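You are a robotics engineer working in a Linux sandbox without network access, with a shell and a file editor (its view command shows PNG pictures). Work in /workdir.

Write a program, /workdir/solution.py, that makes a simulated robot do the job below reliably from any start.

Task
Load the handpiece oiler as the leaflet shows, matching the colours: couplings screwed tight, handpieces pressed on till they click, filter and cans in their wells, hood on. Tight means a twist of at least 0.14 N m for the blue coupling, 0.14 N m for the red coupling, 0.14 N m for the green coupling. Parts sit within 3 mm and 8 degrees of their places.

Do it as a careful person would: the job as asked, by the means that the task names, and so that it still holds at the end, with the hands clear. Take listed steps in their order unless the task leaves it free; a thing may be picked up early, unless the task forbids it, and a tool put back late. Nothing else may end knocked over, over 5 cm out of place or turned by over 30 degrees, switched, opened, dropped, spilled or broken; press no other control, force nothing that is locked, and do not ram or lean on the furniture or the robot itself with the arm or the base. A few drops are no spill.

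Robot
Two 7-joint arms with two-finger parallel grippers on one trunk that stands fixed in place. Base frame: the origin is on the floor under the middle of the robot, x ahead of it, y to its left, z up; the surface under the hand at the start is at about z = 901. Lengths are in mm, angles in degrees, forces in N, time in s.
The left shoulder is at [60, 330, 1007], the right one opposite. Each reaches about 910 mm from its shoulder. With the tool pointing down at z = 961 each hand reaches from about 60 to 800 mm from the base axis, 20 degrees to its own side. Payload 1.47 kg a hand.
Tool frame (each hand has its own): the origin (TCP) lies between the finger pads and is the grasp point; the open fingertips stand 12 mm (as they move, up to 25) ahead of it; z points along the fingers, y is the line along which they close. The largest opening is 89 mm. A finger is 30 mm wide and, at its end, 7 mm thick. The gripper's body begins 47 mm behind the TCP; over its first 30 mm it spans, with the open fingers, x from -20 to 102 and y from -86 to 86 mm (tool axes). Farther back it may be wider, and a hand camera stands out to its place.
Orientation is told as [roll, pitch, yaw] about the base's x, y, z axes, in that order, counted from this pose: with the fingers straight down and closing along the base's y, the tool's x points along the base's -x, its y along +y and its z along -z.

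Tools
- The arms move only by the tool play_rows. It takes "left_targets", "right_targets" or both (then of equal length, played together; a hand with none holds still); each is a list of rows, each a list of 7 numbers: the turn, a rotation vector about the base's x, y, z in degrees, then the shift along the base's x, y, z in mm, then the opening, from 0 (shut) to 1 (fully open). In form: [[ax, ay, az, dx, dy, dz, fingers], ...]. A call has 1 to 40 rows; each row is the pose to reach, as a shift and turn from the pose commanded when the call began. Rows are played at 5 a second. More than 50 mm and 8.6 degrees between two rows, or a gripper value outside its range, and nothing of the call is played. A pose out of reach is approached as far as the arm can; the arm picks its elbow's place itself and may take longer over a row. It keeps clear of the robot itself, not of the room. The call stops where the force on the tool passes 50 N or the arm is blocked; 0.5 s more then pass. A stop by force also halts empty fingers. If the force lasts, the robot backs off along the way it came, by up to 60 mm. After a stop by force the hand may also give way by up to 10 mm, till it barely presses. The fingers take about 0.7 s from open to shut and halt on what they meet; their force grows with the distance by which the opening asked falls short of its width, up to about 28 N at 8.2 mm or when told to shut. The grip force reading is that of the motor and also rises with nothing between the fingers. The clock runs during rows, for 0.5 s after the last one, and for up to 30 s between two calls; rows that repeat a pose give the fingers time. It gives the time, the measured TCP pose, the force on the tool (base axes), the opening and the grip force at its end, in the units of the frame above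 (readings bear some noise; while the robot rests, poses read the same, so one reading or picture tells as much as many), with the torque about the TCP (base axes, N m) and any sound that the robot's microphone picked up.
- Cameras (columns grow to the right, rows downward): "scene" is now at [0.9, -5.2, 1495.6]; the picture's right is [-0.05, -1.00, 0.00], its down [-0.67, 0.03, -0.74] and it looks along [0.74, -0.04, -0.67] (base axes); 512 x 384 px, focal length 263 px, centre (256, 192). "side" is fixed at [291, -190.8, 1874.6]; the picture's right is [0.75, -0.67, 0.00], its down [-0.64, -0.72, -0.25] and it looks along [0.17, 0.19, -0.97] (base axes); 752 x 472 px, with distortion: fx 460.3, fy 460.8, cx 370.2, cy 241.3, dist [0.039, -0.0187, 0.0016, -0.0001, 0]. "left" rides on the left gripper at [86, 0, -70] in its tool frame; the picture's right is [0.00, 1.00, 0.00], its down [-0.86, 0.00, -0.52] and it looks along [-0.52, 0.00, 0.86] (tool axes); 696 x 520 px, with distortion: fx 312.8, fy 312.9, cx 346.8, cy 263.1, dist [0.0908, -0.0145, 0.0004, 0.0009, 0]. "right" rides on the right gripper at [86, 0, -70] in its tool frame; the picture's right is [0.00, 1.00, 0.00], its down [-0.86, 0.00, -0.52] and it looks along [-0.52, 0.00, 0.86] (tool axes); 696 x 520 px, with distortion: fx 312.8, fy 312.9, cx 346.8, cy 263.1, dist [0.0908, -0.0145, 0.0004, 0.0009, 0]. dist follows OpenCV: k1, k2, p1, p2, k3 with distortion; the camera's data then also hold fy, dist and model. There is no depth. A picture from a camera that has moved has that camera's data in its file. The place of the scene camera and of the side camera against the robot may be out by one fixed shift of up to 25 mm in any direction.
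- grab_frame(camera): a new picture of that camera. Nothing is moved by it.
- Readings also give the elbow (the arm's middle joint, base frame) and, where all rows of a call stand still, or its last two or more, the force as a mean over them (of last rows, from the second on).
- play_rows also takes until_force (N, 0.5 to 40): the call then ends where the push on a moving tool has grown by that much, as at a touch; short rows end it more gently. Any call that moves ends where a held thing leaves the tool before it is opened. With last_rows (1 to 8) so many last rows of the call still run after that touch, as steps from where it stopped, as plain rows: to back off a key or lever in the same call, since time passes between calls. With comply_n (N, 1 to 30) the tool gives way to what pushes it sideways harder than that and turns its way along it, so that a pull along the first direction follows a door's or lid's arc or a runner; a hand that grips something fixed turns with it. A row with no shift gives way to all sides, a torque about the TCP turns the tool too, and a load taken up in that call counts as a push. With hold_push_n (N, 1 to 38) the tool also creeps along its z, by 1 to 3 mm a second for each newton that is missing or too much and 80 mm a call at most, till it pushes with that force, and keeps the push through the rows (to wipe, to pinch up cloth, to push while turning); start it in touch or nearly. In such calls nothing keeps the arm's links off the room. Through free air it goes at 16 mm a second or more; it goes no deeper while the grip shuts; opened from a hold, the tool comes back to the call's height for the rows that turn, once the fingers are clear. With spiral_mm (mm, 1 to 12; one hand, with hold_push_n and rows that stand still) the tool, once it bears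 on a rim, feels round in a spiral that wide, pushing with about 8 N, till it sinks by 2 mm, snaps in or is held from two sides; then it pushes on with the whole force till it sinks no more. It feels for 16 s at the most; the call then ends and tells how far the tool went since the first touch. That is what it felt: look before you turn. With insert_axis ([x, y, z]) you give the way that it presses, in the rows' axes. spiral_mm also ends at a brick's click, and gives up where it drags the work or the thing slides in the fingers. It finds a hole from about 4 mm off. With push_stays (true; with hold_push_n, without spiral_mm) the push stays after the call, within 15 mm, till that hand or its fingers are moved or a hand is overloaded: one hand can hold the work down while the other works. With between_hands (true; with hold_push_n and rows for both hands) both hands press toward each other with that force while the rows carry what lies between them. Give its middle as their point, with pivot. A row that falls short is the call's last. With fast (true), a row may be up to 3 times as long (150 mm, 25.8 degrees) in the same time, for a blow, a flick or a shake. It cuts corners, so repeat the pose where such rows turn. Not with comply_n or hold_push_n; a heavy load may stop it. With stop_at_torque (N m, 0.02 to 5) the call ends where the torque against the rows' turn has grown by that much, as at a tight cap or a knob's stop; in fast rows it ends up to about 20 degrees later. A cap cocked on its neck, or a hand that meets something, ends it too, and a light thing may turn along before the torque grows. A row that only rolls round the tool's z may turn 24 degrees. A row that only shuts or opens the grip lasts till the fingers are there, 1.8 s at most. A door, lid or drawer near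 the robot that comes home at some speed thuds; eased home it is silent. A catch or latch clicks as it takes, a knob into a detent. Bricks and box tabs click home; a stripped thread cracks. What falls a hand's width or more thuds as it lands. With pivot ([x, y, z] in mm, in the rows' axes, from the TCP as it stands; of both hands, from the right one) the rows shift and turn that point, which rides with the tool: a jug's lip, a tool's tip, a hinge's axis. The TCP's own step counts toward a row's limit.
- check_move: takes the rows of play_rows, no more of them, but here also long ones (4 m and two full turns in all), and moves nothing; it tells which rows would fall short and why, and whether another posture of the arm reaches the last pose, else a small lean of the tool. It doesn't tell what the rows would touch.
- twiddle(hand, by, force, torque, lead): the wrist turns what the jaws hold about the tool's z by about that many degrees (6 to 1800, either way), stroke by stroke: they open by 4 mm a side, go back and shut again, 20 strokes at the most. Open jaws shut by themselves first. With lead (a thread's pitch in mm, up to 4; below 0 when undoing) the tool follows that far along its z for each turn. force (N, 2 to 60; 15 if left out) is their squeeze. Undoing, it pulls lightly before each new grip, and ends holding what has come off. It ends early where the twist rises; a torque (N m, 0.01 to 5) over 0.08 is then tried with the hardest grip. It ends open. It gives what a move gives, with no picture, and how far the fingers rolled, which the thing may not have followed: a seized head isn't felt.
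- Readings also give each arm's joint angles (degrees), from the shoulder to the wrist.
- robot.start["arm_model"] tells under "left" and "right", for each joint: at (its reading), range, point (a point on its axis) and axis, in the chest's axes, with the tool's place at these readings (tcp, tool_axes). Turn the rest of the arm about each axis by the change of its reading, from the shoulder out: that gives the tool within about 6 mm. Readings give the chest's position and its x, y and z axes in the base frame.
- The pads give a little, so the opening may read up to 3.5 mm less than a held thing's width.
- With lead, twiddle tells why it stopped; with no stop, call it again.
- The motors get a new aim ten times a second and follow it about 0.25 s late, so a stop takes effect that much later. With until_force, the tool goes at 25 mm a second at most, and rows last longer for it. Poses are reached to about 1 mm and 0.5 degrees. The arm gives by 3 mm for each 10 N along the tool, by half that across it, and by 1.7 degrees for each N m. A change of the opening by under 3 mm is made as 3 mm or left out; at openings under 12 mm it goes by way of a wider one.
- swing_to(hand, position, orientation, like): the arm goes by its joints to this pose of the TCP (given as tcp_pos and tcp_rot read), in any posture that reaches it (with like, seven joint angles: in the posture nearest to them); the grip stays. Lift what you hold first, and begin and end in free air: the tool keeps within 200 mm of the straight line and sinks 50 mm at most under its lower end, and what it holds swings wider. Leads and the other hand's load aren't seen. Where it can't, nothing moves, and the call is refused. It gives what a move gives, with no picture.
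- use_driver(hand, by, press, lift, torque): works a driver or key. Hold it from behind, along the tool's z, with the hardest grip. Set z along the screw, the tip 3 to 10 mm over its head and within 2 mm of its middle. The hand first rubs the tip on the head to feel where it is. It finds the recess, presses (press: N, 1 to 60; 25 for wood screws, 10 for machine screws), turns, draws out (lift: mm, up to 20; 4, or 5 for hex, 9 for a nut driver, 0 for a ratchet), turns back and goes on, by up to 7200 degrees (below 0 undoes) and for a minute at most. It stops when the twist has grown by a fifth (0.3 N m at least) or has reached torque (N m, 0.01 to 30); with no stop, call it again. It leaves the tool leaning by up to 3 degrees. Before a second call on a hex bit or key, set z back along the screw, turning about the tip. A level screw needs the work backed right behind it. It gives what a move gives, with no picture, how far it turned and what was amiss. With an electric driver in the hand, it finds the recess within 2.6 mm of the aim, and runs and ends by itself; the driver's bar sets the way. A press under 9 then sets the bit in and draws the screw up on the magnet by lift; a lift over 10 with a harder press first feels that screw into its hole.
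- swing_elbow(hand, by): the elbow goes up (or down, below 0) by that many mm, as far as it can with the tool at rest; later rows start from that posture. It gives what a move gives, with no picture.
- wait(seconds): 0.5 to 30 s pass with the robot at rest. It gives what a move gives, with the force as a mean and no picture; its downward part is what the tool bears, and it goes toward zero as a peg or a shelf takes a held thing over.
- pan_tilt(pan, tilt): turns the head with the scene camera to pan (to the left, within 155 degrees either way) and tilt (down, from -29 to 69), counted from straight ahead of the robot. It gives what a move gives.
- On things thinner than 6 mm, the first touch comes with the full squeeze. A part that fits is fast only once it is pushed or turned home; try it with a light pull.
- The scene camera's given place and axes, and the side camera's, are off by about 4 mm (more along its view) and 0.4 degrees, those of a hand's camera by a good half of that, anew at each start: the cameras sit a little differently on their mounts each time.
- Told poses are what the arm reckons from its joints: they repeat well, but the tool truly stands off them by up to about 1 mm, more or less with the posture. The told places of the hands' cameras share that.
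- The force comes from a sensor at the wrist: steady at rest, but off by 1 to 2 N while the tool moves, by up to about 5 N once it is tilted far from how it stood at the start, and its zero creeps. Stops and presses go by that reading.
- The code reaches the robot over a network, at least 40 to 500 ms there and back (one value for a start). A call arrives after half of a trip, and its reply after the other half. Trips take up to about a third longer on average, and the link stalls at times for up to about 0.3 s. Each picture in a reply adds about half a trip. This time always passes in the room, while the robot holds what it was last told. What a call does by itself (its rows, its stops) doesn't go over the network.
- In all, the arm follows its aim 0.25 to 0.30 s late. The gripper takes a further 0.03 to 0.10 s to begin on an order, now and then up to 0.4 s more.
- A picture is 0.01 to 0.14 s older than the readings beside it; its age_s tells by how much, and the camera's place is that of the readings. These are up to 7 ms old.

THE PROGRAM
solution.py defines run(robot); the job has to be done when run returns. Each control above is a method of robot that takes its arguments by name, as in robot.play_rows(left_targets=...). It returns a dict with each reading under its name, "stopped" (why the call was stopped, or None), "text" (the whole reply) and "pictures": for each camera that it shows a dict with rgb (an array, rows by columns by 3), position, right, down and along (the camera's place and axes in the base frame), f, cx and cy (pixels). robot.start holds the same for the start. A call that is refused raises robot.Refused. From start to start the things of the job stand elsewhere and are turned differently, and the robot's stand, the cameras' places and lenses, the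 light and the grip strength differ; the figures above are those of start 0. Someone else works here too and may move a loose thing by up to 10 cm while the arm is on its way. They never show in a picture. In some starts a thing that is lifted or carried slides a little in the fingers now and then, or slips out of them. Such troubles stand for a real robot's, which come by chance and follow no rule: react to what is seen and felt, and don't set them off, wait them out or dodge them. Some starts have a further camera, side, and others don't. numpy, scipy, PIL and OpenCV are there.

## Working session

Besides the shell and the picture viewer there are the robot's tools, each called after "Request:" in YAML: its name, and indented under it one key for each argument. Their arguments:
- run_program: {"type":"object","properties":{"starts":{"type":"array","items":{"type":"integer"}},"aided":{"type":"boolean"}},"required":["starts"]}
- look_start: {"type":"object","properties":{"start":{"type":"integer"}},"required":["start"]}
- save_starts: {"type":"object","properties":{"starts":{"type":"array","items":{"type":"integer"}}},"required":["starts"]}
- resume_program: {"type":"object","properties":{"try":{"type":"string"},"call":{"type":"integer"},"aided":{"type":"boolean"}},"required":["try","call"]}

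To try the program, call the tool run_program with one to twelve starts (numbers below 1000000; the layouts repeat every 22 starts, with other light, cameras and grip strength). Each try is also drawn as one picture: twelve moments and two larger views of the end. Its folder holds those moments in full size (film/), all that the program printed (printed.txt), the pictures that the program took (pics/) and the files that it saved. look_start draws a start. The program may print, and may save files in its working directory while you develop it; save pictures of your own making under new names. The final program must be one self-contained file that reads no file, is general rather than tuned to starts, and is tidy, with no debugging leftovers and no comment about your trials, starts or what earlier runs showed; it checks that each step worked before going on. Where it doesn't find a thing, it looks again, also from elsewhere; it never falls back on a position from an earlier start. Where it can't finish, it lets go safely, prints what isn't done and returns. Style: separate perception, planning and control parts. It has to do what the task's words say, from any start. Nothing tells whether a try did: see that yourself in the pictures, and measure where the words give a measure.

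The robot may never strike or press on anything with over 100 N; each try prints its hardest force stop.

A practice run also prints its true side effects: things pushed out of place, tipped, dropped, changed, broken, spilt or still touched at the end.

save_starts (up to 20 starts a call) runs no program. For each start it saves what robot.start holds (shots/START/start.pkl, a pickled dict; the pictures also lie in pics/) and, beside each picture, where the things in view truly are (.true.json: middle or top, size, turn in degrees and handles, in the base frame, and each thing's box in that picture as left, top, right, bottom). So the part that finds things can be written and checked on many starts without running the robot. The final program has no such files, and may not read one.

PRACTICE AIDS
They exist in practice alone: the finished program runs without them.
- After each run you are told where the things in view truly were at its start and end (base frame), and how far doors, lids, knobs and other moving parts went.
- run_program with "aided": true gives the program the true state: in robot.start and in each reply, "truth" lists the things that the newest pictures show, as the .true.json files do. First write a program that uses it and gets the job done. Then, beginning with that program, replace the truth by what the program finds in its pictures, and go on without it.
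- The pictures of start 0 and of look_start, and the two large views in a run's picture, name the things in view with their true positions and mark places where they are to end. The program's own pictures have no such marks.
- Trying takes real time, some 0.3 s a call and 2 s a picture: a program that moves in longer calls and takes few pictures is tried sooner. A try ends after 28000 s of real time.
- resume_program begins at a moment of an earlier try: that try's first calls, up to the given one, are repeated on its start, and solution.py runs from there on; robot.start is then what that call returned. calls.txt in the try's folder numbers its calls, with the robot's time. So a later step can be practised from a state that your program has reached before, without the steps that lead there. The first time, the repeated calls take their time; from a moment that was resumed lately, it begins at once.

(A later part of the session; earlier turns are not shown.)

```bash
cd /workdir; cat > dev/truth.py <<'E'
import json,glob,pickle,sys
import numpy as np
def truth(s):
    T={}
    for f in glob.glob(f'/workdir/shots/{s}/pics/*.true.json'):
        for t in json.load(open(f))['things']:
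            if t['name'] not in T or 'size' in t: T[t['name']]=t
    return T
if __name__=='__main__':
  for s in [2,4]+list(range(9,24))+[44]:
    T=truth(s); d=pickle.load(open(f'/workdir/shots/{s}/start.pkl','rb'))
    o=T.get('handpiece oiler')
    if o is None:
        h=T['red-ringed handpiece'];a=np.radians(h['yaw']+90);R=np.array([[np.cos(a),np.sin(a)],[-np.sin(a),np.cos(a)]])
        o={'centre':list(np.round(np.array(h['centre'][:2])-R.T@[36,-206]).tolist()),'size':0,'yaw':h['yaw'],'foot_top_z':[h['foot_top_z'][0]-4]}
    print('==',s,len(d['pictures']),[int(v) for v in d['left_tcp_pos']],[int(v) for v in d['right_tcp_pos']],'oiler',o['centre'],o['size'],o['yaw'],T.get('splash hood',{}).get('size'))
    a=np.radians(o['yaw']+90);R=np.array([[np.cos(a),np.sin(a)],[-np.sin(a),np.cos(a)]])
    out=[]
    for n in sorted(T):
        t=T[n]
        if n.startswith('handp') or 'ringed' in n: continue
        if 'size' not in t: continue
        r=R@(np.array(t['centre'][:2])-o['centre'][:2])
        out.append(f"{n[:3]}({r[0]:.0f},{r[1]:.0f},{t['foot_top_z'][0]-o['foot_top_z'][0]:.0f} y{(t['yaw']-o['yaw']+180)%360-180:.0f} t{t['tilt']})")
    print('  ',' '.join(out))
E
python3 dev/truth.py
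```

```text
== 2 4 [332, 623, 1153] [461, -654, 1133] oiler [609.0, 67.0] 0 -87.0 [174.0, 58.0, 144.0]
   blu(-116,-17,0 y160 t90) cle(9,243,1 y-107 t0) gre(142,-263,-7 y14 t90) mis(154,268,-7 y-157 t0) oil(-12,162,1 y0 t0) red(93,-283,0 y137 t90) spl(81,218,1 y0 t0)
== 4 4 [393, 552, 1182] [305, -646, 1161] oiler [657.0, -83.0] 0 -92.0 [175.0, 58.0, 145.0]
   blu(-92,-255,0 y-18 t90) cle(-8,238,0 y90 t0) gre(-180,-103,-8 y74 t90) mis(-86,264,0 y117 t0) oil(-62,159,0 y142 t0) red(-78,-158,0 y-16 t90) spl(84,208,0 y0 t0)
== 9 4 [391, 555, 1147] [315, -233, 1213] oiler [644.0, -114.0, 945.0] [213.0, 184.0, 65.0] -104.0 [188.0, 63.0, 156.0]
   blu(-137,-179,0 y-54 t90) cle(-18,225,0 y146 t0) gre(-158,-273,-7 y60 t90) mis(-104,254,0 y120 t0) oil(-62,152,0 y25 t0) red(-155,84,-7 y115 t90) spl(81,201,0 y0 t0)
== 10 4 [351, 172, 1217] [383, -565, 1139] oiler [614.0, 78.0, 937.0] [202.0, 174.0, 61.0] -81.0 [178.0, 59.0, 148.0]
   blu(113,-232,0 y176 t90) cle(-155,152,-8 y77 t0) gre(-169,58,-8 y-70 t90) mis(-175,263,-14 y2 t90) oil(-8,135,0 y85 t0) red(-24,-240,0 y-62 t90) spl(80,205,0 y0 t0)
== 11 4 [374, 118, 1191] [325, -216, 1204] oiler [628.0, -78.0, 934.0] [216.0, 186.0, 66.0] -82.0 [191.0, 64.0, 158.0]
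   blu(178,-274,-13 y-99 t90) cle(-166,189,-8 y-70 t0) gre(-126,100,0 y98 t90) mis(-100,289,0 y-8 t0) oil(-28,158,0 y-3 t0) red(-162,-128,-8 y144 t90) spl(84,206,0 y0 t0)
== 12 4 [466, 648, 1161] [344, -186, 1199] oiler [639.0, -39.0, 930.0] [196.0, 169.0, 59.0] -95.0 [173.0, 58.0, 143.0]
   blu(-117,-219,-5 y-155 t85) cle(-187,361,-16 y-80 t91) gre(-7,-256,-5 y-165 t85) mis(18,296,0 y97 t0) oil(-13,154,0 y0 t0) red(-125,-54,-2 y78 t90) spl(82,210,0 y0 t0)
== 13 4 [413, 518, 1151] [273, -669, 1201] oiler [651.0, -104.0] 0 -100.0 [178.0, 59.0, 147.0]
   blu(-122,-151,0 y-25 t90) cle(-124,280,0 y72 t0) gre(-77,-283,0 y-96 t90) mis(-183,213,-10 y-180 t90) oil(-14,145,0 y0 t0) red(-131,-281,0 y72 t90) spl(84,198,0 y0 t0)
== 14 4 [419, 505, 1198] [290, -261, 1192] oiler [662.0, -98.0] 0 -98.0 [181.0, 60.0, 150.0]
   blu(82,-241,0 y-140 t90) cle(-120,239,0 y-50 t0) gre(-163,-209,-20 y-129 t115) mis(-192,-52,-9 y-180 t90) oil(-43,202,0 y-5 t0) red(-79,-240,0 y95 t90) spl(84,218,0 y0 t0)
== 15 4 [310, 238, 1257] [387, -56, 1227] oiler [591.0, 166.0, 938.0] [199.0, 171.0, 60.0] -84.0 [175.0, 58.0, 145.0]
   blu(-133,-268,-14 y-6 t90) cle(-179,364,-17 y99 t91) gre(-157,-181,-8 y1 t90) mis(-184,152,-10 y-179 t90) oil(-39,137,0 y176 t0) red(-165,-64,-20 y-35 t115) spl(81,205,0 y0 t0)
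== 16 4 [306, 93, 1274] [319, -226, 1203] oiler [598.0, 10.0, 947.0] [211.0, 182.0, 64.0] -87.0 [186.0, 62.0, 154.0]
   blu(-26,-241,0 y-111 t90) cle(-229,227,-17 y178 t91) gre(-146,-284,-8 y-143 t90) mis(-123,-105,0 y-22 t0) oil(-58,153,0 y-75 t0) red(-103,-171,0 y38 t90) spl(83,213,0 y0 t0)
== 17 4 [371, 126, 1217] [340, -193, 1194] oiler [599.0, 8.0, 939.0] [204.0, 176.0, 62.0] -93.0 [180.0, 60.0, 149.0]
   blu(-53,-274,0 y-98 t90) cle(-161,116,-7 y-98 t0) gre(-167,-238,-7 y-88 t90) mis(-130,-10,0 y91 t0) oil(-13,154,0 y0 t0) red(-123,-84,0 y-75 t90) spl(83,209,0 y0 t0)
== 18 4 [366, 136, 1254] [349, -175, 1253] oiler [650.0, -23.0] 0 -103.0 [181.0, 60.0, 150.0]
   blu(-158,-268,-7 y7 t90) cle(-231,247,-7 y-145 t0) gre(-25,-257,0 y115 t90) mis(-158,132,-7 y-44 t0) oil(-71,146,0 y102 t0) red(-117,71,0 y98 t90) spl(79,218,0 y0 t0)
== 19 4 [337, 426, 1148] [326, -328, 1174] oiler [632.0, -186.0, 946.0] [199.0, 172.0, 61.0] -100.0 [176.0, 59.0, 146.0]
   blu(-167,-103,-7 y5 t90) cle(-166,70,-7 y50 t0) gre(-27,-238,0 y137 t90) mis(-165,-27,-7 y164 t0) oil(-57,215,0 y-58 t0) red(95,-287,0 y-3 t90) spl(84,205,0 y0 t0)
== 20 4 [359, 156, 1251] [363, -144, 1212] oiler [617.0, 60.0, 937.0] [214.0, 185.0, 65.0] -85.0 [189.0, 63.0, 156.0]
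   blu(-89,-257,0 y51 t90) cle(-116,238,0 y161 t0) gre(-34,-299,0 y-31 t90) mis(-175,80,-10 y-179 t90) oil(-44,181,0 y-135 t0) red(-157,-189,-7 y92 t90) spl(83,209,0 y0 t0)
== 21 4 [333, 205, 1192] [381, -89, 1222] oiler [642.0, 64.0, 931.0] [204.0, 176.0, 62.0] -83.0 [180.0, 60.0, 149.0]
   blu(-170,-100,-8 y-125 t90) cle(-65,287,0 y-105 t0) gre(-198,16,-8 y-16 t90) mis(-189,123,-10 y-3 t90) oil(-19,168,0 y57 t0) red(-106,-257,0 y132 t90) spl(83,211,0 y0 t0)
== 22 4 [372, 120, 1229] [337, -198, 1210] oiler [603.0, -65.0, 938.0] [189.0, 163.0, 58.0] -95.0 [167.0, 56.0, 138.0]
   blu(-168,24,-8 y16 t90) cle(-166,113,-8 y-90 t0) gre(-124,-275,0 y-95 t90) mis(-110,251,0 y-82 t0) oil(-14,151,0 y0 t0) red(-148,-198,-8 y-126 t0) spl(79,207,0 y0 t0)
== 23 4 [386, 64, 1197] [311, -641, 1183] oiler [597.0, -20.0, 931.0] [191.0, 165.0, 58.0] -88.0 [169.0, 56.0, 140.0]
   blu(-204,-260,-8 y-25 t90) cle(-127,-14,0 y-138 t0) gre(-107,-149,0 y131 t90) mis(-162,122,-8 y-138 t0) oil(-70,221,0 y-30 t0) red(122,-259,0 y165 t90) spl(83,213,0 y0 t0)
== 44 4 [379, 94, 1213] [334, -203, 1240] oiler [603.0, -65.0, 938.0] [189.0, 163.0, 58.0] -95.0 [167.0, 56.0, 138.0]
   blu(-168,24,-8 y16 t90) cle(-166,113,-8 y-90 t0) gre(-124,-275,0 y-95 t90) mis(-110,251,0 y-82 t0) oil(-14,151,0 y0 t0) red(-148,-198,-8 y-126 t0) spl(79,207,0 y0 t0)
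```

Request:
look_start:
  start: 13

```text
time: 0.0
left_tcp_pos: [413.5, 518.9, 1151.3]
left_tcp_rot: [0.0, 0.0, 0.0]
left_force: [0.0, 0.1, 0.2]
left_wrist_torque: [-0.01, 0.0, 0.0]
left_finger_gap: 88.8
left_gripper_force: 0.2
left_joint angles: [-72.4, -16.6, 35.8, 99.9, 9.6, 93.6, 142.9]
left_elbow: [75.9, 279.7, 1300.0]
right_tcp_pos: [273.4, -669.1, 1201.4]
right_tcp_rot: [0.0, 0.0, 0.0]
right_force: [0.0, 0.0, 0.1]
right_wrist_torque: [0.0, 0.0, 0.0]
right_finger_gap: 88.8
right_gripper_force: 0.0
right_joint angles: [-47.4, -9.5, -8.9, 88.0, -1.5, 101.4, 123.5]
right_elbow: [55.9, -338.0, 1305.1]
chest position: [0.1, -0.0, 1007.1]
chest axes: [[1.0, -0.0001, 0.0], [0.0001, 1.0, 0.0], [0.0, 0.0, 1.0]]
head pan, tilt: [-1.0, 44.6]
pictures: runs/003_start13/pics/000_scene.png, runs/003_start13/pics/000_right.png, runs/003_start13/pics/000_left.png, runs/003_start13/pics/000_side.png
```

View /workdir/runs/003_start13/pics/000_side.png

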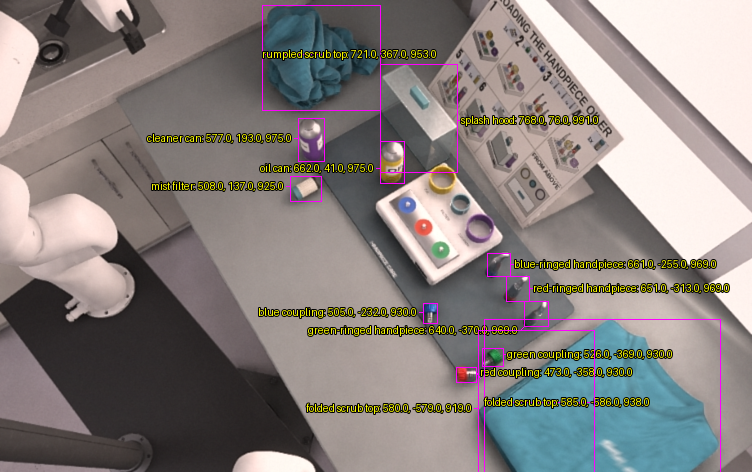

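```bash
cd /workdir; cat > dev/base0.py <<'E'
import numpy as np, time, pickle
from scipy.spatial.transform import Rotation as Rot
R0=np.diag([-1.,1,-1])
def rot(rpy): return Rot.from_euler('xyz',rpy,degrees=True).as_matrix()@R0
class B:
    def __init__(s,robot):
        s.r=robot; s.last=robot.start; s.open={'left':1,'right':1}
    def pose(s,h): return np.array(s.last[h+'_tcp_pos'],float),rot(s.last[h+'_tcp_rot'])
    def move(s,h,p,R=None,step=40,ang=8,o=None,hold=0,**k):
        p0,Ra=s.pose(h); R=Ra if R is None else R
        if o is not None: s.open[h]=o
        d=np.array(p)-p0; rv=Rot.from_matrix(R@Ra.T).as_rotvec(degrees=True)
        n=max(1,int(np.ceil(max(np.linalg.norm(d)/step,np.linalg.norm(rv)/ang))))
        rows=[list(rv*i/n)+list(d*i/n)+[s.open[h]] for i in range(1,n+1)]
        rows+=[rows[-1]]*hold
        s.last=s.r.play_rows(**{h+'_targets':[[float(v) for v in r] for r in rows]},**k)
        print(h,'to',np.round(p,1),'at',s.last[h+'_tcp_pos'],s.last[h+'_tcp_rot'],'F',s.last[h+'_force'],'gap',s.last[h+'_finger_gap'],s.last[h+'_joint angles'],s.last['stopped'],list(s.last.get('pictures',{})))
        return s.last
    def look(s,h,target,dist,R):
        a=R@np.array([-0.518,0,0.855]); c=np.array(target)-a*dist
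        s.move(h,c-R@np.array([86,0,-70]),R,hold=1)
        return s.r.grab_frame(camera=h)
E
cat dev/base0.py > solution.py; cat >> solution.py <<'E'
def run(robot):
    b=B(robot)
    print([m for m in dir(robot) if not m.startswith('_')])
    b.move('right',[400,-300,1200],rot([0,0,0]))
    print(b.last['text'])
    r=b.look('right',[800,-130,1080],300,rot([0,-35,-10]))
    print(r['text'],r.keys())
    b.look('right',[810,-60,1140],190,rot([0,-45,-10]))
    b.look('right',[790,-190,1140],190,rot([0,-45,-10]))
    b.look('right',[790,-190,1020],200,rot([0,-30,-10]))
    b.look('right',[810,-80,1020],200,rot([0,-30,-10]))
    b.look('right',[630,-100,960],200,rot([0,0,-10]))
    b.look('right',[630,-100,960],200,rot([0,25,-10]))
    b.look('right',[650,-313,970],190,rot([0,-10,-10]))
    b.look('right',[505,-232,930],250,rot([0,0,-10]))
    b.look('right',[505,-232,930],140,rot([0,0,-10]))
    b.look('right',[500,-360,930],150,rot([0,0,-10]))
    b.look('right',[500,-360,930],150,rot([0,0,-70]))
    b.move('right',[400,-300,1200],rot([0,0,0]))
    b.look('left',[508,137,925],160,rot([0,0,-10]))
    b.move('left',[500,137,1150],rot([0,0,0]))
    b.look('left',[760,76,1020],260,rot([0,0,-10]))
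    print(robot.check_move(left_targets=[[0,0,0,300,0,0,1]])['text'])
    r=robot.pan_tilt(pan=0,tilt=45); print(r['text'],list(r.get('pictures',{})))
E
```

```text
(no output)
```

Request:
run_program:
  starts: [13]
  aided: true

```text
start 13: the program ran to its end; ended at 31 s after 33 calls; force stops 0; side effects: pressed on side counter with the arm or base; picture: runs/004_start13/film.png
truly, at the start (base frame, mm): oil can middle [662.0, 41.0, 975.0], turned -100.0 degrees; cleaner can middle [577.0, 193.0, 975.0], turned -28.0 degrees; mist filter middle [508.0, 137.0, 925.0], turned 80.0 degrees; splash hood middle [768.0, 76.0, 991.0], turned -100.0 degrees; blue coupling middle [505.0, -232.0, 930.0], turned -125.0 degrees; blue-ringed handpiece middle [661.0, -255.0, 969.0], turned -125.0 degrees; red coupling middle [473.0, -358.0, 930.0], turned -28.0 degrees; red-ringed handpiece middle [651.0, -313.0, 969.0], turned -100.0 degrees; green coupling middle [526.0, -369.0, 930.0], turned 164.0 degrees; green-ringed handpiece middle [640.0, -370.0, 969.0], turned -75.0 degrees; rumpled scrub top middle [721.0, 367.0, 953.0], its own corners (two of the hem, then the upper outer ends) [[712.0, 273.0, 913.0], [704.0, 381.0, 911.0], [834.0, 265.0, 921.0], [650.0, 309.0, 911.0]], the middle of its top edge [772.0, 470.0, 914.0], 12% lying open; folded scrub top middle [585.0, -586.0, 938.0]; folded scrub top middle [580.0, -579.0, 919.0]
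truly, at the end (base frame, mm): oil can middle [662.0, 41.0, 975.0], turned -100.0 degrees; cleaner can middle [577.0, 193.0, 975.0], turned -28.0 degrees; mist filter middle [515.0, 230.0, 925.0], turned -118.0 degrees; splash hood middle [768.0, 76.0, 991.0], turned -100.0 degrees; blue coupling middle [505.0, -232.0, 930.0], turned -125.0 degrees; blue-ringed handpiece middle [661.0, -255.0, 969.0], turned -125.0 degrees; red coupling middle [473.0, -358.0, 930.0], turned -28.0 degrees; red-ringed handpiece middle [651.0, -313.0, 969.0], turned -100.0 degrees; green coupling middle [526.0, -369.0, 930.0], turned 164.0 degrees; green-ringed handpiece middle [640.0, -370.0, 969.0], turned -75.0 degrees; handpiece oiler middle [649.0, -110.0, 948.0], turned -100.0 degrees; handpiece board middle [644.0, -109.0, 924.0], turned -100.0 degrees; rumpled scrub top middle [721.0, 367.0, 953.0], its own corners (two of the hem, then the upper outer ends) [[712.0, 273.0, 913.0], [704.0, 381.0, 911.0], [834.0, 265.0, 921.0], [650.0, 309.0, 911.0]], the middle of its top edge [772.0, 470.0, 914.0], 12% lying open; leaflet middle [913.0, -67.0, 1033.0], turned -105.0 degrees; folded scrub top middle [585.0, -586.0, 938.0]; folded scrub top middle [580.0, -579.0, 919.0]
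to [ 622.1 -308.1 1058.9] at [622.3, -308.1, 1059.3] [0.0, -9.9, -10.2] F [0.2, 0.1, 0.0] gap 88.8 [-123.5, -74.9, 60.8, 88.3, 78.9, 109.8, 152.4] None []
right to [ 462.2 -224.4 1073.8] at [461.9, -224.3, 1073.7] [-0.3, 0.0, -10.0] F [0.3, 0.0, -0.1] gap 88.8 [-102.1, -79.2, 48.8, 105.0, 64.3, 125.1, 150.4] None []
right to [ 518.3 -234.3  979.7] at [518.4, -234.7, 979.1] [0.2, 0.1, -10.0] F [0.1, 0.0, 0.0] gap 88.8 [-105.3, -85.9, 59.9, 108.7, 75.4, 116.9, 151.5] None []
right to [ 508.2 -361.4  988.2] at [507.9, -361.6, 988.8] [0.2, 0.1, -10.0] F [0.3, 0.0, 0.1] gap 88.8 [-116.8, -81.9, 60.4, 111.6, 70.3, 113.9, 135.3] None []
right to [ 502.8 -367.8  988.2] at [506.0, -364.0, 991.2] [2.7, 2.7, -55.0] F [0.3, 1.6, 0.4] gap 88.8 [-128.7, -95.2, 50.0, 111.0, 82.4, 132.1, 175.5] stopped in row 8 (right hand): the arm was blocked (upper arm on something outside); the commanded pose is now the measured one []
right to [ 400 -300 1200] at [400.1, -301.6, 1200.1] [0.0, -0.1, 0.0] F [0.1, -0.1, -0.2] gap 88.8 [-118.1, -68.8, 33.7, 90.6, 54.5, 140.4, 122.6] None []
left to [511.1 136.5 991.8] at [511.2, 136.5, 991.0] [0.2, 0.1, -10.0] F [-0.4, 0.6, 0.1] gap 88.8 [-81.0, -36.4, 86.3, 106.8, 36.9, 78.7, 166.0] None []
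left to [ 500  137 1150] at [499.3, 136.5, 1149.9] [-0.1, -0.1, -0.1] F [-0.3, -0.4, 0.0] gap 88.8 [-90.8, -42.4, 73.1, 80.2, 42.9, 108.5, 173.3] None []
left to [ 712.1   84.5 1172.3] at [592.8, 113.5, 1158.9] [0.0, 0.0, -4.5] F [-0.3, 0.7, -0.9] gap 88.8 [-133.8, -57.9, 64.3, 37.5, 87.5, 130.1, 175.8] None []
left hand would fall short: row 1 (row 1: joint 7 at its end (1 is at the shoulder); short by 298.0 mm and 0.0 degrees; no clear posture reaches the last pose from here)
time: 30.7
left_tcp_pos: [592.7, 113.6, 1159.2]
left_tcp_rot: [0.0, -0.1, -4.4]
left_force: [-0.3, 0.2, -0.3]
left_wrist_torque: [-0.04, -0.04, 0.0]
left_finger_gap: 88.8
left_gripper_force: 0.0
left_joint angles: [-133.7, -57.9, 64.3, 37.6, 87.4, 130.1, 175.8]
left_elbow: [257.0, 192.0, 1182.1]
right_tcp_pos: [400.1, -301.5, 1199.9]
right_tcp_rot: [0.0, -0.1, -0.1]
right_force: [0.2, -0.1, 0.0]
right_wrist_torque: [0.01, 0.04, 0.0]
right_finger_gap: 88.8
right_gripper_force: 0.0
right_joint angles: [-118.2, -68.8, 33.8, 90.6, 54.5, 140.5, 122.8]
right_elbow: [206.9, -117.0, 1153.9]
chest position: [0.1, -0.0, 1007.1]
chest axes: [[1.0, 0.0, 0.0], [0.0, 1.0, 0.0], [0.0, 0.0, 1.0]]
head pan, tilt: [0.0, 45.0]
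hardest press of base, trunk or arm so far: 322 N
stops so far: 1 []
```

```bash
cd /workdir; ls runs/004_start13 runs/004_start13/pics | head -80 | tr '\n' ' '; head -c 5000 runs/004_start13/printed.txt
```

```text
runs/004_start13: calls.txt film film.png pics printed.txt solution.py  runs/004_start13/pics: 000_left.json 000_left.png 000_right.json 000_right.png 000_scene.json 000_scene.png 000_side.json 000_side.png 004_right.json 004_right.png 006_right.json 006_right.png 008_right.json 008_right.png 010_right.json 010_right.png 012_right.json 012_right.png 015_right.json 015_right.png 017_right.json 017_right.png 019_right.json 019_right.png 021_right.json 021_right.png 024_right.json 024_right.png 026_right.json 026_right.png 028_right.json 028_right.png 032_left.json 032_left.png 036_left.json 036_left.png ['Refused', 'start']
right to [ 400 -300 1200] at [399.5, -299.7, 1200.5] [-0.1, 0.1, -0.1] F [0.4, -0.4, 0.3] gap 88.8 [-34.7, -24.2, 27.1, 98.1, 11.0, 103.6, 173.0] None []
time: 2.6
left_tcp_pos: [413.4, 518.8, 1151.4]
left_tcp_rot: [0.0, 0.0, 0.0]
left_force: [-0.5, 0.6, -0.2]
left_wrist_torque: [-0.1, -0.06, 0.0]
left_finger_gap: 88.8
left_gripper_force: 0.1
left_joint angles: [-72.4, -16.6, 35.8, 99.9, 9.6, 93.6, 142.9]
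left_elbow: [75.9, 279.7, 1300.0]
right_tcp_pos: [399.5, -299.7, 1200.5]
right_tcp_rot: [-0.1, 0.1, -0.1]
right_force: [0.4, -0.4, 0.3]
right_wrist_torque: [0.06, 0.05, 0.01]
right_finger_gap: 88.8
right_gripper_force: 0.2
right_joint angles: [-34.7, -24.2, 27.1, 98.1, 11.0, 103.6, 173.0]
right_elbow: [9.9, -266.0, 1293.1]
right joints allow a turn about the tool's z of: [60.0, -360.0]
chest position: [0.1, -0.0, 1007.1]
chest axes: [[1.0, 0.0, 0.0], [0.0, 1.0, 0.0], [0.0, 0.0, 1.0]]
head pan, tilt: [-1.0, 44.6]
right to [ 638.7 -101.6 1193. ] at [631.9, -106.7, 1191.3] [-0.4, -33.9, -8.9] F [0.4, -0.1, 0.0] gap 88.8 [-109.0, -77.6, 46.1, 78.7, 86.9, 101.1, 175.3] None []
taken dict_keys(['stopped', 'text', 'taken', 'truth', 'pictures'])
right to [ 737.   -47.1 1196.6] at [638.2, -101.4, 1190.1] [-0.9, -35.0, -8.1] F [0.4, 0.2, -0.1] gap 88.8 [-113.4, -82.0, 40.3, 78.1, 94.5, 105.2, 175.5] None []
right to [ 717.  -177.1 1196.6] at [717.6, -177.9, 1197.2] [0.1, -45.0, -9.8] F [0.0, 0.4, 0.4] gap 88.8 [-122.0, -84.1, 44.2, 79.4, 101.7, 91.7, 171.0] None []
right to [ 725.3 -178.6 1098.7] at [724.6, -178.1, 1098.0] [0.1, -29.9, -9.9] F [0.1, -0.1, -0.1] gap 88.8 [-124.8, -84.6, 51.5, 74.9, 100.2, 99.0, 172.3] None []
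right to [ 745.3  -68.6 1098.7] at [730.1, -153.7, 1097.5] [0.1, -29.8, -10.0] F [0.9, 0.5, -0.3] gap 88.8 [-121.4, -78.6, 59.9, 70.5, 91.2, 92.2, 175.4] None []
right to [ 612.7  -96.9 1061. ] at [724.0, -150.5, 1096.2] [0.0, -29.0, -9.9] F [0.3, 0.1, -0.1] gap 88.8 [-121.3, -79.5, 58.3, 70.9, 92.3, 94.3, 175.5] None []
right to [ 656.3 -104.6 1059. ] at [723.3, -149.7, 1095.2] [-0.1, -28.5, -9.4] F [0.0, 0.0, -0.1] gap 88.8 [-121.4, -79.2, 58.6, 70.6, 92.2, 94.7, 175.1] None []
right to [ 622.1 -308.1 1058.9] at [622.3, -308.1, 1059.3] [0.0, -9.9, -10.2] F [0.2, 0.1, 0.0] gap 88.8 [-123.5, -74.9, 60.8, 88.3, 78.9, 109.8, 152.4] None []
right to [ 462.2 -224.4 1073.8] at [461.9, -224.3, 1073.7] [-0.3, 0.0, -10.0] F [0.3, 0.0, -0.1] gap 88.8 [-102.1, -79.2, 48.8, 105.0, 64.3, 125.1, 150.4] None []
right to [ 518.3 -234.3  979.7] at [518.4, -234.7, 979.1] [0.2, 0.1, -10.0] F [0.1, 0.0, 0.0] gap 88.8 [-105.3, -85.9, 59.9, 108.7, 75.4, 116.9, 151.5] None []
right to [ 508.2 -361.4  988.2] at [507.9, -361.6, 988.8] [0.2, 0.1, -10.0] F [0.3, 0.0, 0.1] gap 88.8 [-116.8, -81.9, 60.4, 111.6, 70.3, 113.9, 135.3] None []
right to [ 502.8 -367.8  988.2] at [506.0, -364.0, 991.2] [2.7, 2.7, -55.0] F [0.3, 1.6, 0.4] gap 88.8 [-128.7, -95.2, 50.0, 111.0, 82.4, 132.1, 175.5] stopped in row 8 (right hand): the arm was blocked (upper arm on something outside); the commanded pose is now the measured one []
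right to [ 400 -300 1200] at [400.1, -301.6, 1200.1] [0.0, -0.1, 0.0] F [0.1, -0.1, -0.2] gap 88.8 [-118.1, -68.8, 33.7, 90.6, 54.5, 140.4, 122.6] None []
left to [511.1 136.5 991.8] at [511.2, 136.5, 991.0] [0.2, 0.1, -10.0] F [-0.4, 0.6, 0.1] gap 88.8 [-81.0, -36.4, 86.3, 106.8, 36.9, 78.7, 166.0] None []
left to [ 500  137 1150] at [499.3, 136.5, 1149.9] [-0.1, -0.1, -0.1] F [-0.3, -0.4, 0.0] gap 88.8 [-90.8, -42.4, 73.1, 80.2, 42.9, 108.5, 173.3] None []
left to [ 712.1   84.5 1172.3] at [592.8, 113.5, 1158.9] [0.0, 0.0, -4.5] F [-0.3, 0.7, -0.9] gap 88.8 [-133.8, -57.9, 64.3, 37.5, 87.5, 130.1, 175.8] None []
left hand would fall short: row 1 (row 1: joint 7 at its end (1 is at the shoulder); short by 298.0 mm and 0.0 degrees; no clear posture reaches the last pose from here)
time: 30.7
left_tcp_pos: [592.7, 113.6, 1159.2]
left_tcp_rot: [0.0, -0.1, -4.4]
left_force: [-0.3, 0.2, -0.3]
left_wrist_torque: [-0.04, -0.04, 0.0]
left_finger_gap: 88.8
left_gripper_force: 0.0
left_joint angles: [-133.7, -57.9, 64.3, 37.6, 87.4, 130.1, 175.8]
left_elbow: [257.0, 192.0, 1182.1]
right_tcp_pos: [400.1, -301.5, 1199.9]
right_tcp_rot: [0.0, -0.1, -0.1]
right_force: [0.2, -0.1, 0.0]
right_wrist_torque: [0.01, 0.04, 0.0]
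right_finger_gap: 88.8
right_gripper_force: 0.0
right_joint angles: [-118.2, -68.8, 33.8, 90.6, 54.5, 140.5, 122.8]
right_elbow: [206.9, -117.0, 1153.9]
chest position: [0.1, -0.0, 1007.1]
chest axes: [[1.0, 0.0, 0.0], [0.0, 1.0, 0.0], [0.0, 0.0, 1.0]]
head pan, tilt: [0.0, 45.0]
hardest press of base, trunk or arm so far: 322 N
stops so far: 1 []
```

View /workdir/runs/004_start13/film.png

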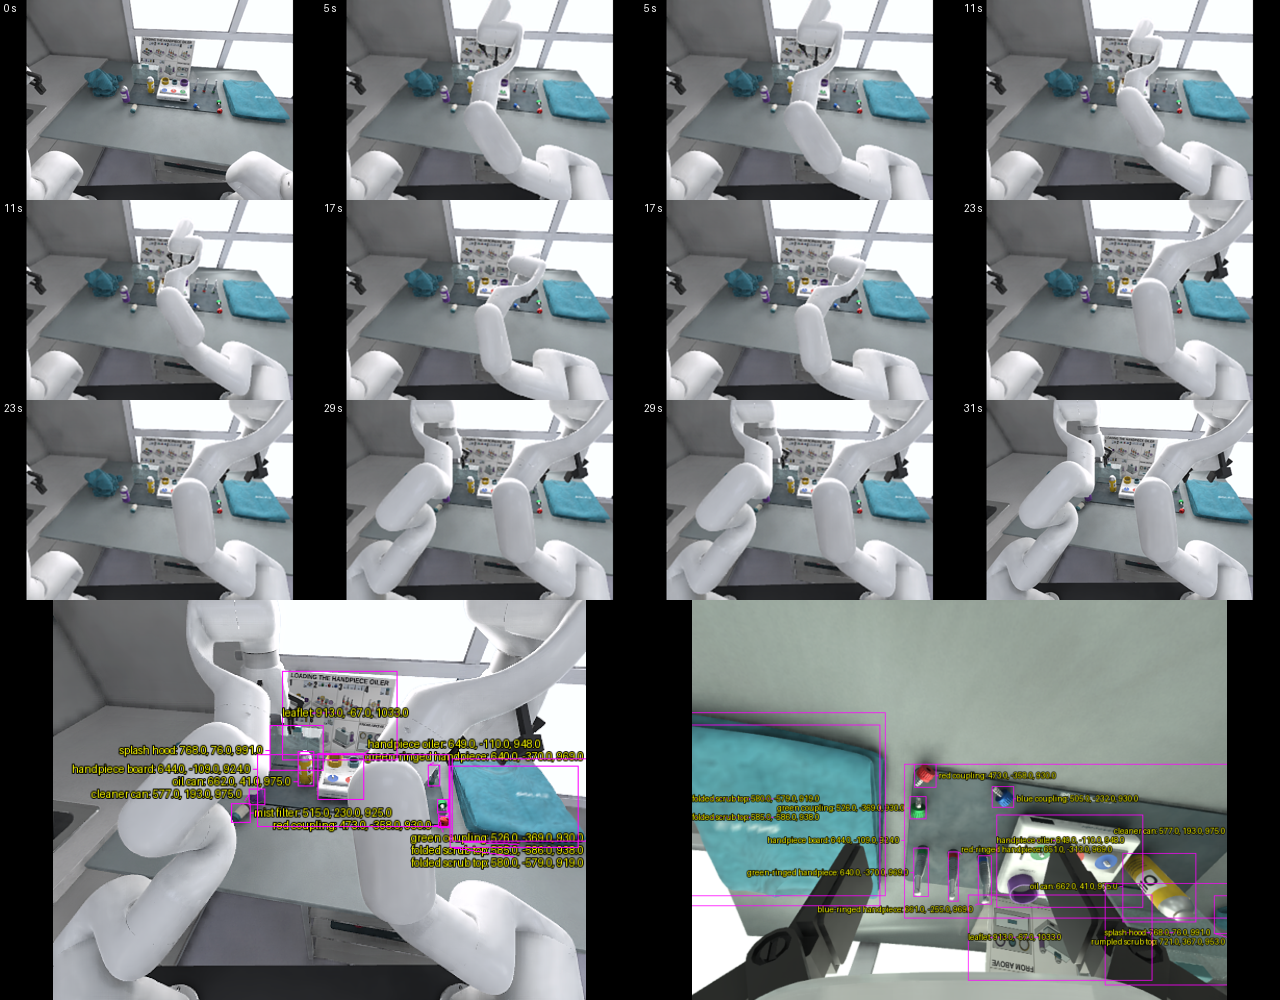

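```bash
cd /workdir; cat > dev/mont.py <<'E'
import cv2,sys,numpy as np,glob,os
# mont.py dir cols scale [flip] ids...
d=sys.argv[1]; cols=int(sys.argv[2]); sc=float(sys.argv[3]); ids=sys.argv[4:]
flip=False;crop=None
if ids and ids[0]=='flip': flip=True; ids=ids[1:]
if ids and ids[0].startswith('crop='): crop=[int(v) for v in ids[0][5:].split(',')]; ids=ids[1:]
d=glob.glob(f'/workdir/runs/{d}*')[0]
fs=[]
for i in ids or ['']: fs+=sorted(glob.glob(f'{d}/pics/{i}*.png'))
ims=[]
for f in fs:
    im=cv2.imread(f)
    c=np.zeros((520,696,3),np.uint8); im=im[:520,:696]; c[:im.shape[0],:im.shape[1]]=im
    if flip: c=c[::-1,::-1].copy()
    if crop: c=c[crop[1]:crop[3],crop[0]:crop[2]]
    c=cv2.resize(c,None,fx=sc,fy=sc,interpolation=cv2.INTER_CUBIC if sc>1 else cv2.INTER_AREA)
    cv2.putText(c,os.path.basename(f)[:-4],(5,16),0,0.5,(0,0,255),1); ims.append(c)
while len(ims)%cols: ims.append(np.zeros_like(ims[0]))
cv2.imwrite('/workdir/tmp/m.png',np.vstack([np.hstack(ims[i:i+cols]) for i in range(0,len(ims),cols)]))
E
python3 dev/mont.py 004 2 1.3 flip 004 008 010 012
```

```text
(no output)
```

View /workdir/tmp/m.png

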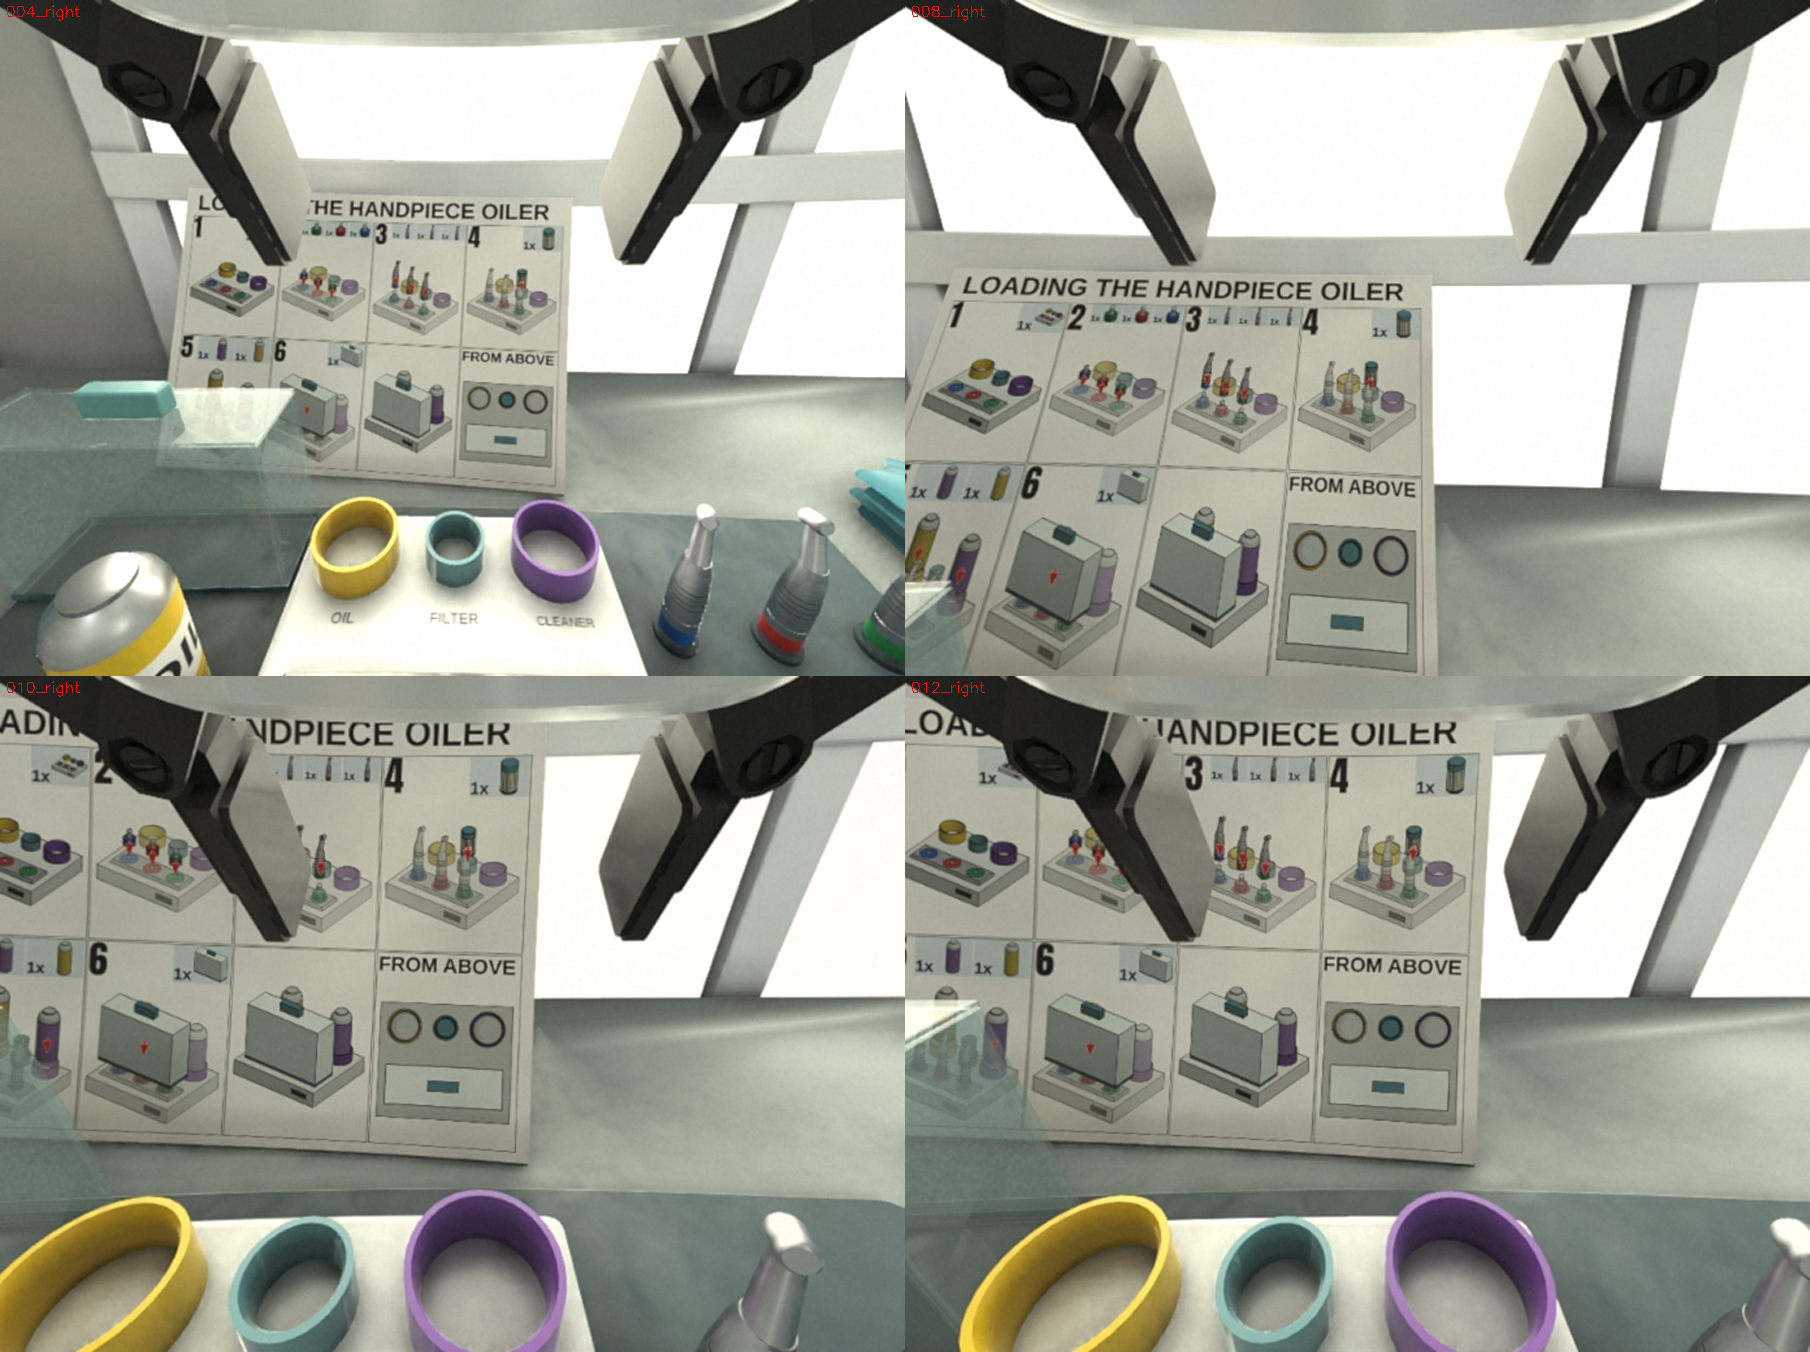

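```bash
cd /workdir; python3 dev/mont.py 004 2 1.25 flip 019 024 026 032
```

```text
(no output)
```

View /workdir/tmp/m.png

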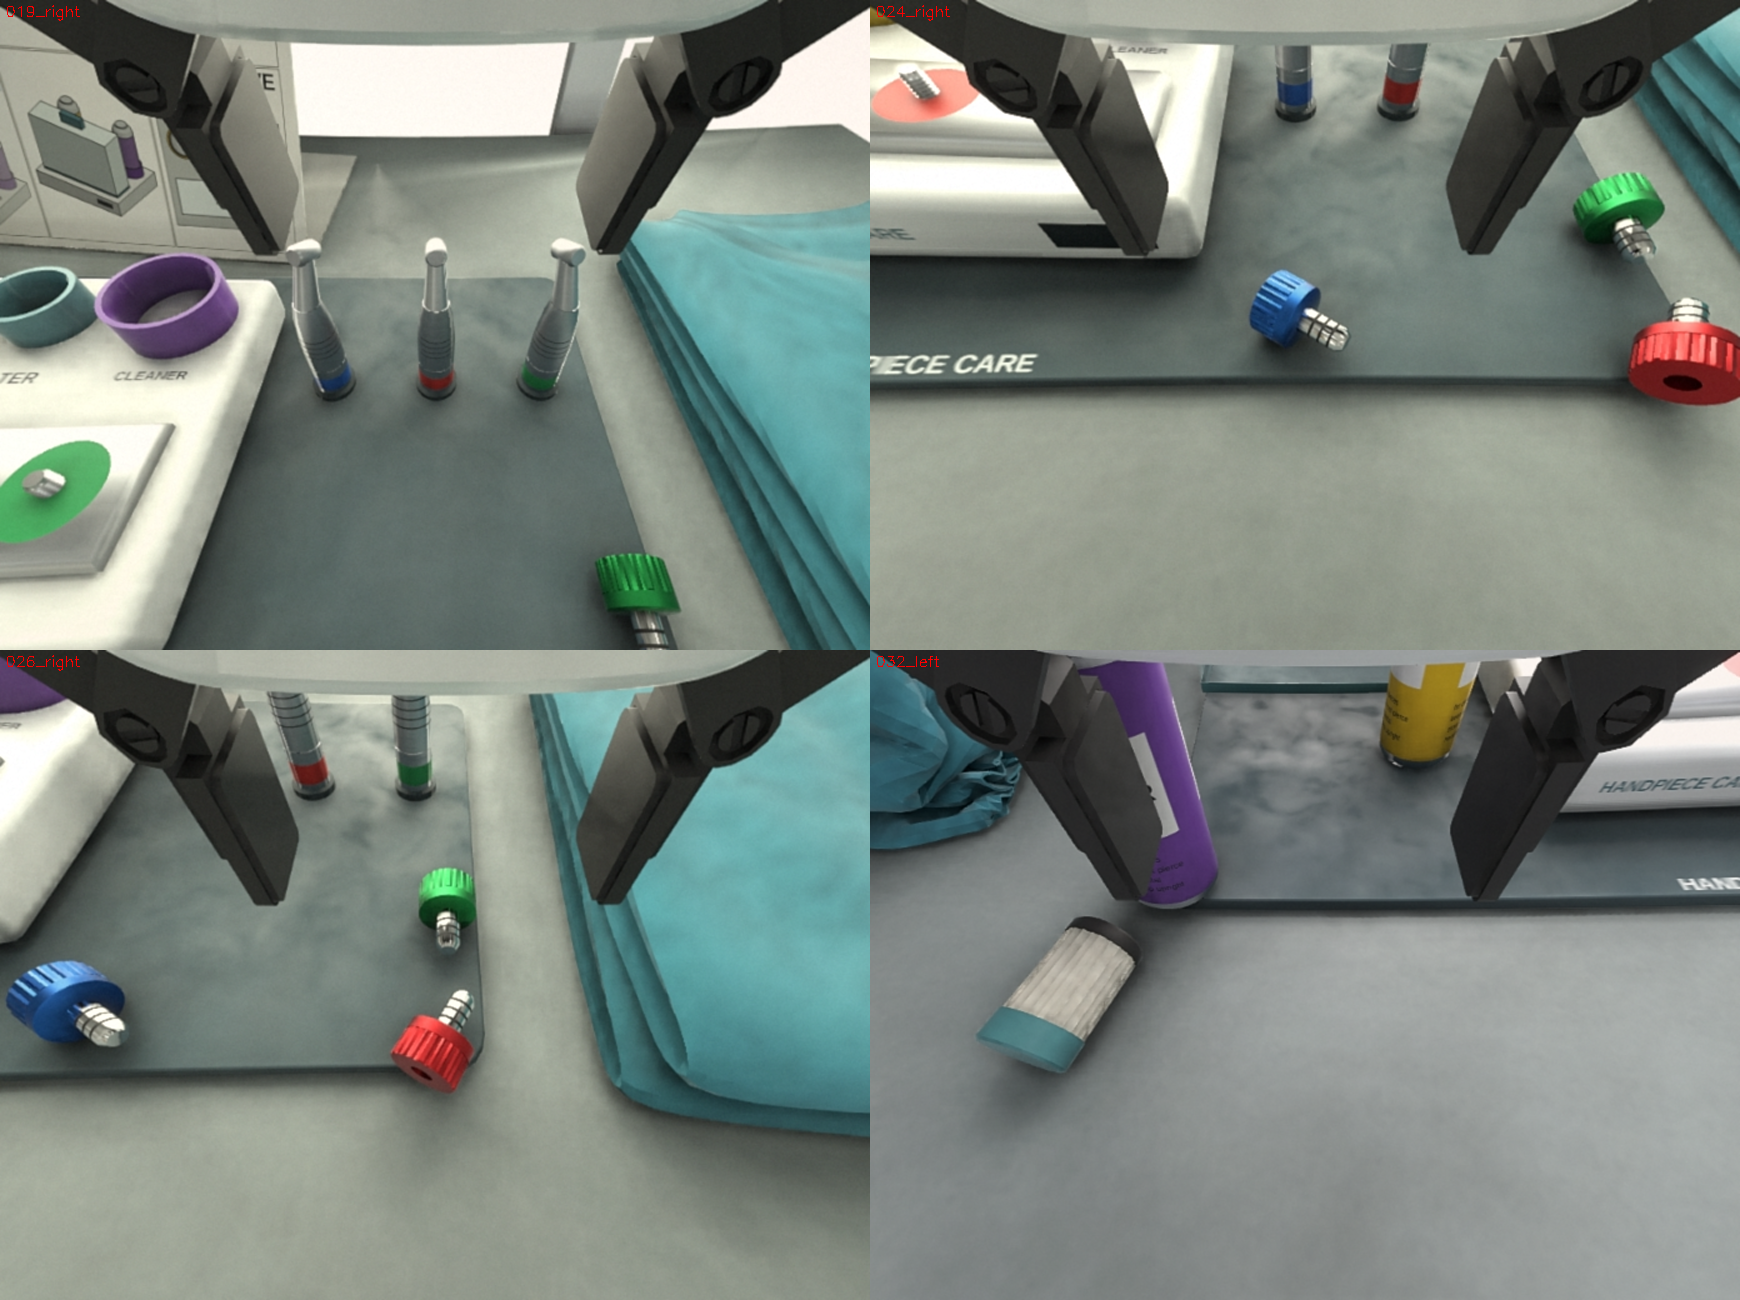

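```bash
cd /workdir; python3 -c "
import cv2,numpy as np,pickle
ims=[]
for s in [0,2,4,9,13,18]:
    im=cv2.imread(f'shots/{s}/pics/000_left.png')
    im=np.hstack([im[295:440,130:260],im[295:440,440:570]])
    im=cv2.resize(im,None,fx=2.4,fy=2.4,interpolation=cv2.INTER_CUBIC)
    ims.append(im)
cv2.imwrite('tmp/m.png',np.vstack([np.hstack(ims[i:i+2]) for i in range(0,6,2)]))
for s in range(8):
    d=pickle.load(open(f'shots/{s}/start.pkl','rb'))
    print(s,[(k,v['rgb'].shape[:2],v['f'],v['cx'],v['cy'],v.get('dist',[0,0])[0]) for k,v in d['pictures'].items() if k!='side'])
"
```

```text
0 [('scene', (384, 512), 263.4, 256.0, 192.0, 0), ('right', (520, 696), 312.8, 346.8, 263.1, np.float64(0.0908)), ('left', (520, 696), 312.8, 346.8, 263.1, np.float64(0.0908))]
1 [('scene', (384, 512), 203.2, 256.0, 192.0, 0), ('right', (520, 696), 312.8, 346.8, 263.1, np.float64(0.0908)), ('left', (520, 696), 312.8, 346.8, 263.1, np.float64(0.0908))]
2 [('scene', (384, 512), 192.9, 256.0, 192.0, 0), ('right', (520, 696), 312.8, 346.8, 263.1, np.float64(0.0908)), ('left', (520, 696), 312.8, 346.8, 263.1, np.float64(0.0908))]
3 [('scene', (384, 512), 222.4, 256.0, 192.0, 0), ('right', (520, 696), 312.8, 346.8, 263.1, np.float64(0.0908)), ('left', (520, 696), 312.8, 346.8, 263.1, np.float64(0.0908))]
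4 [('scene', (384, 512), 228.7, 256.0, 192.0, 0), ('right', (520, 696), 312.8, 346.8, 263.1, np.float64(0.0908)), ('left', (520, 696), 312.8, 346.8, 263.1, np.float64(0.0908))]
5 [('scene', (384, 512), 203.0, 256.0, 192.0, 0), ('right', (520, 696), 312.8, 346.8, 263.1, np.float64(0.0908)), ('left', (520, 696), 312.8, 346.8, 263.1, np.float64(0.0908))]
6 [('scene', (384, 512), 230.4, 256.0, 192.0, 0), ('right', (520, 696), 312.8, 346.8, 263.1, np.float64(0.0908)), ('left', (520, 696), 312.8, 346.8, 263.1, np.float64(0.0908))]
7 [('scene', (384, 512), 225.6, 256.0, 192.0, 0), ('right', (520, 696), 312.8, 346.8, 263.1, np.float64(0.0908)), ('left', (520, 696), 312.8, 346.8, 263.1, np.float64(0.0908))]
```

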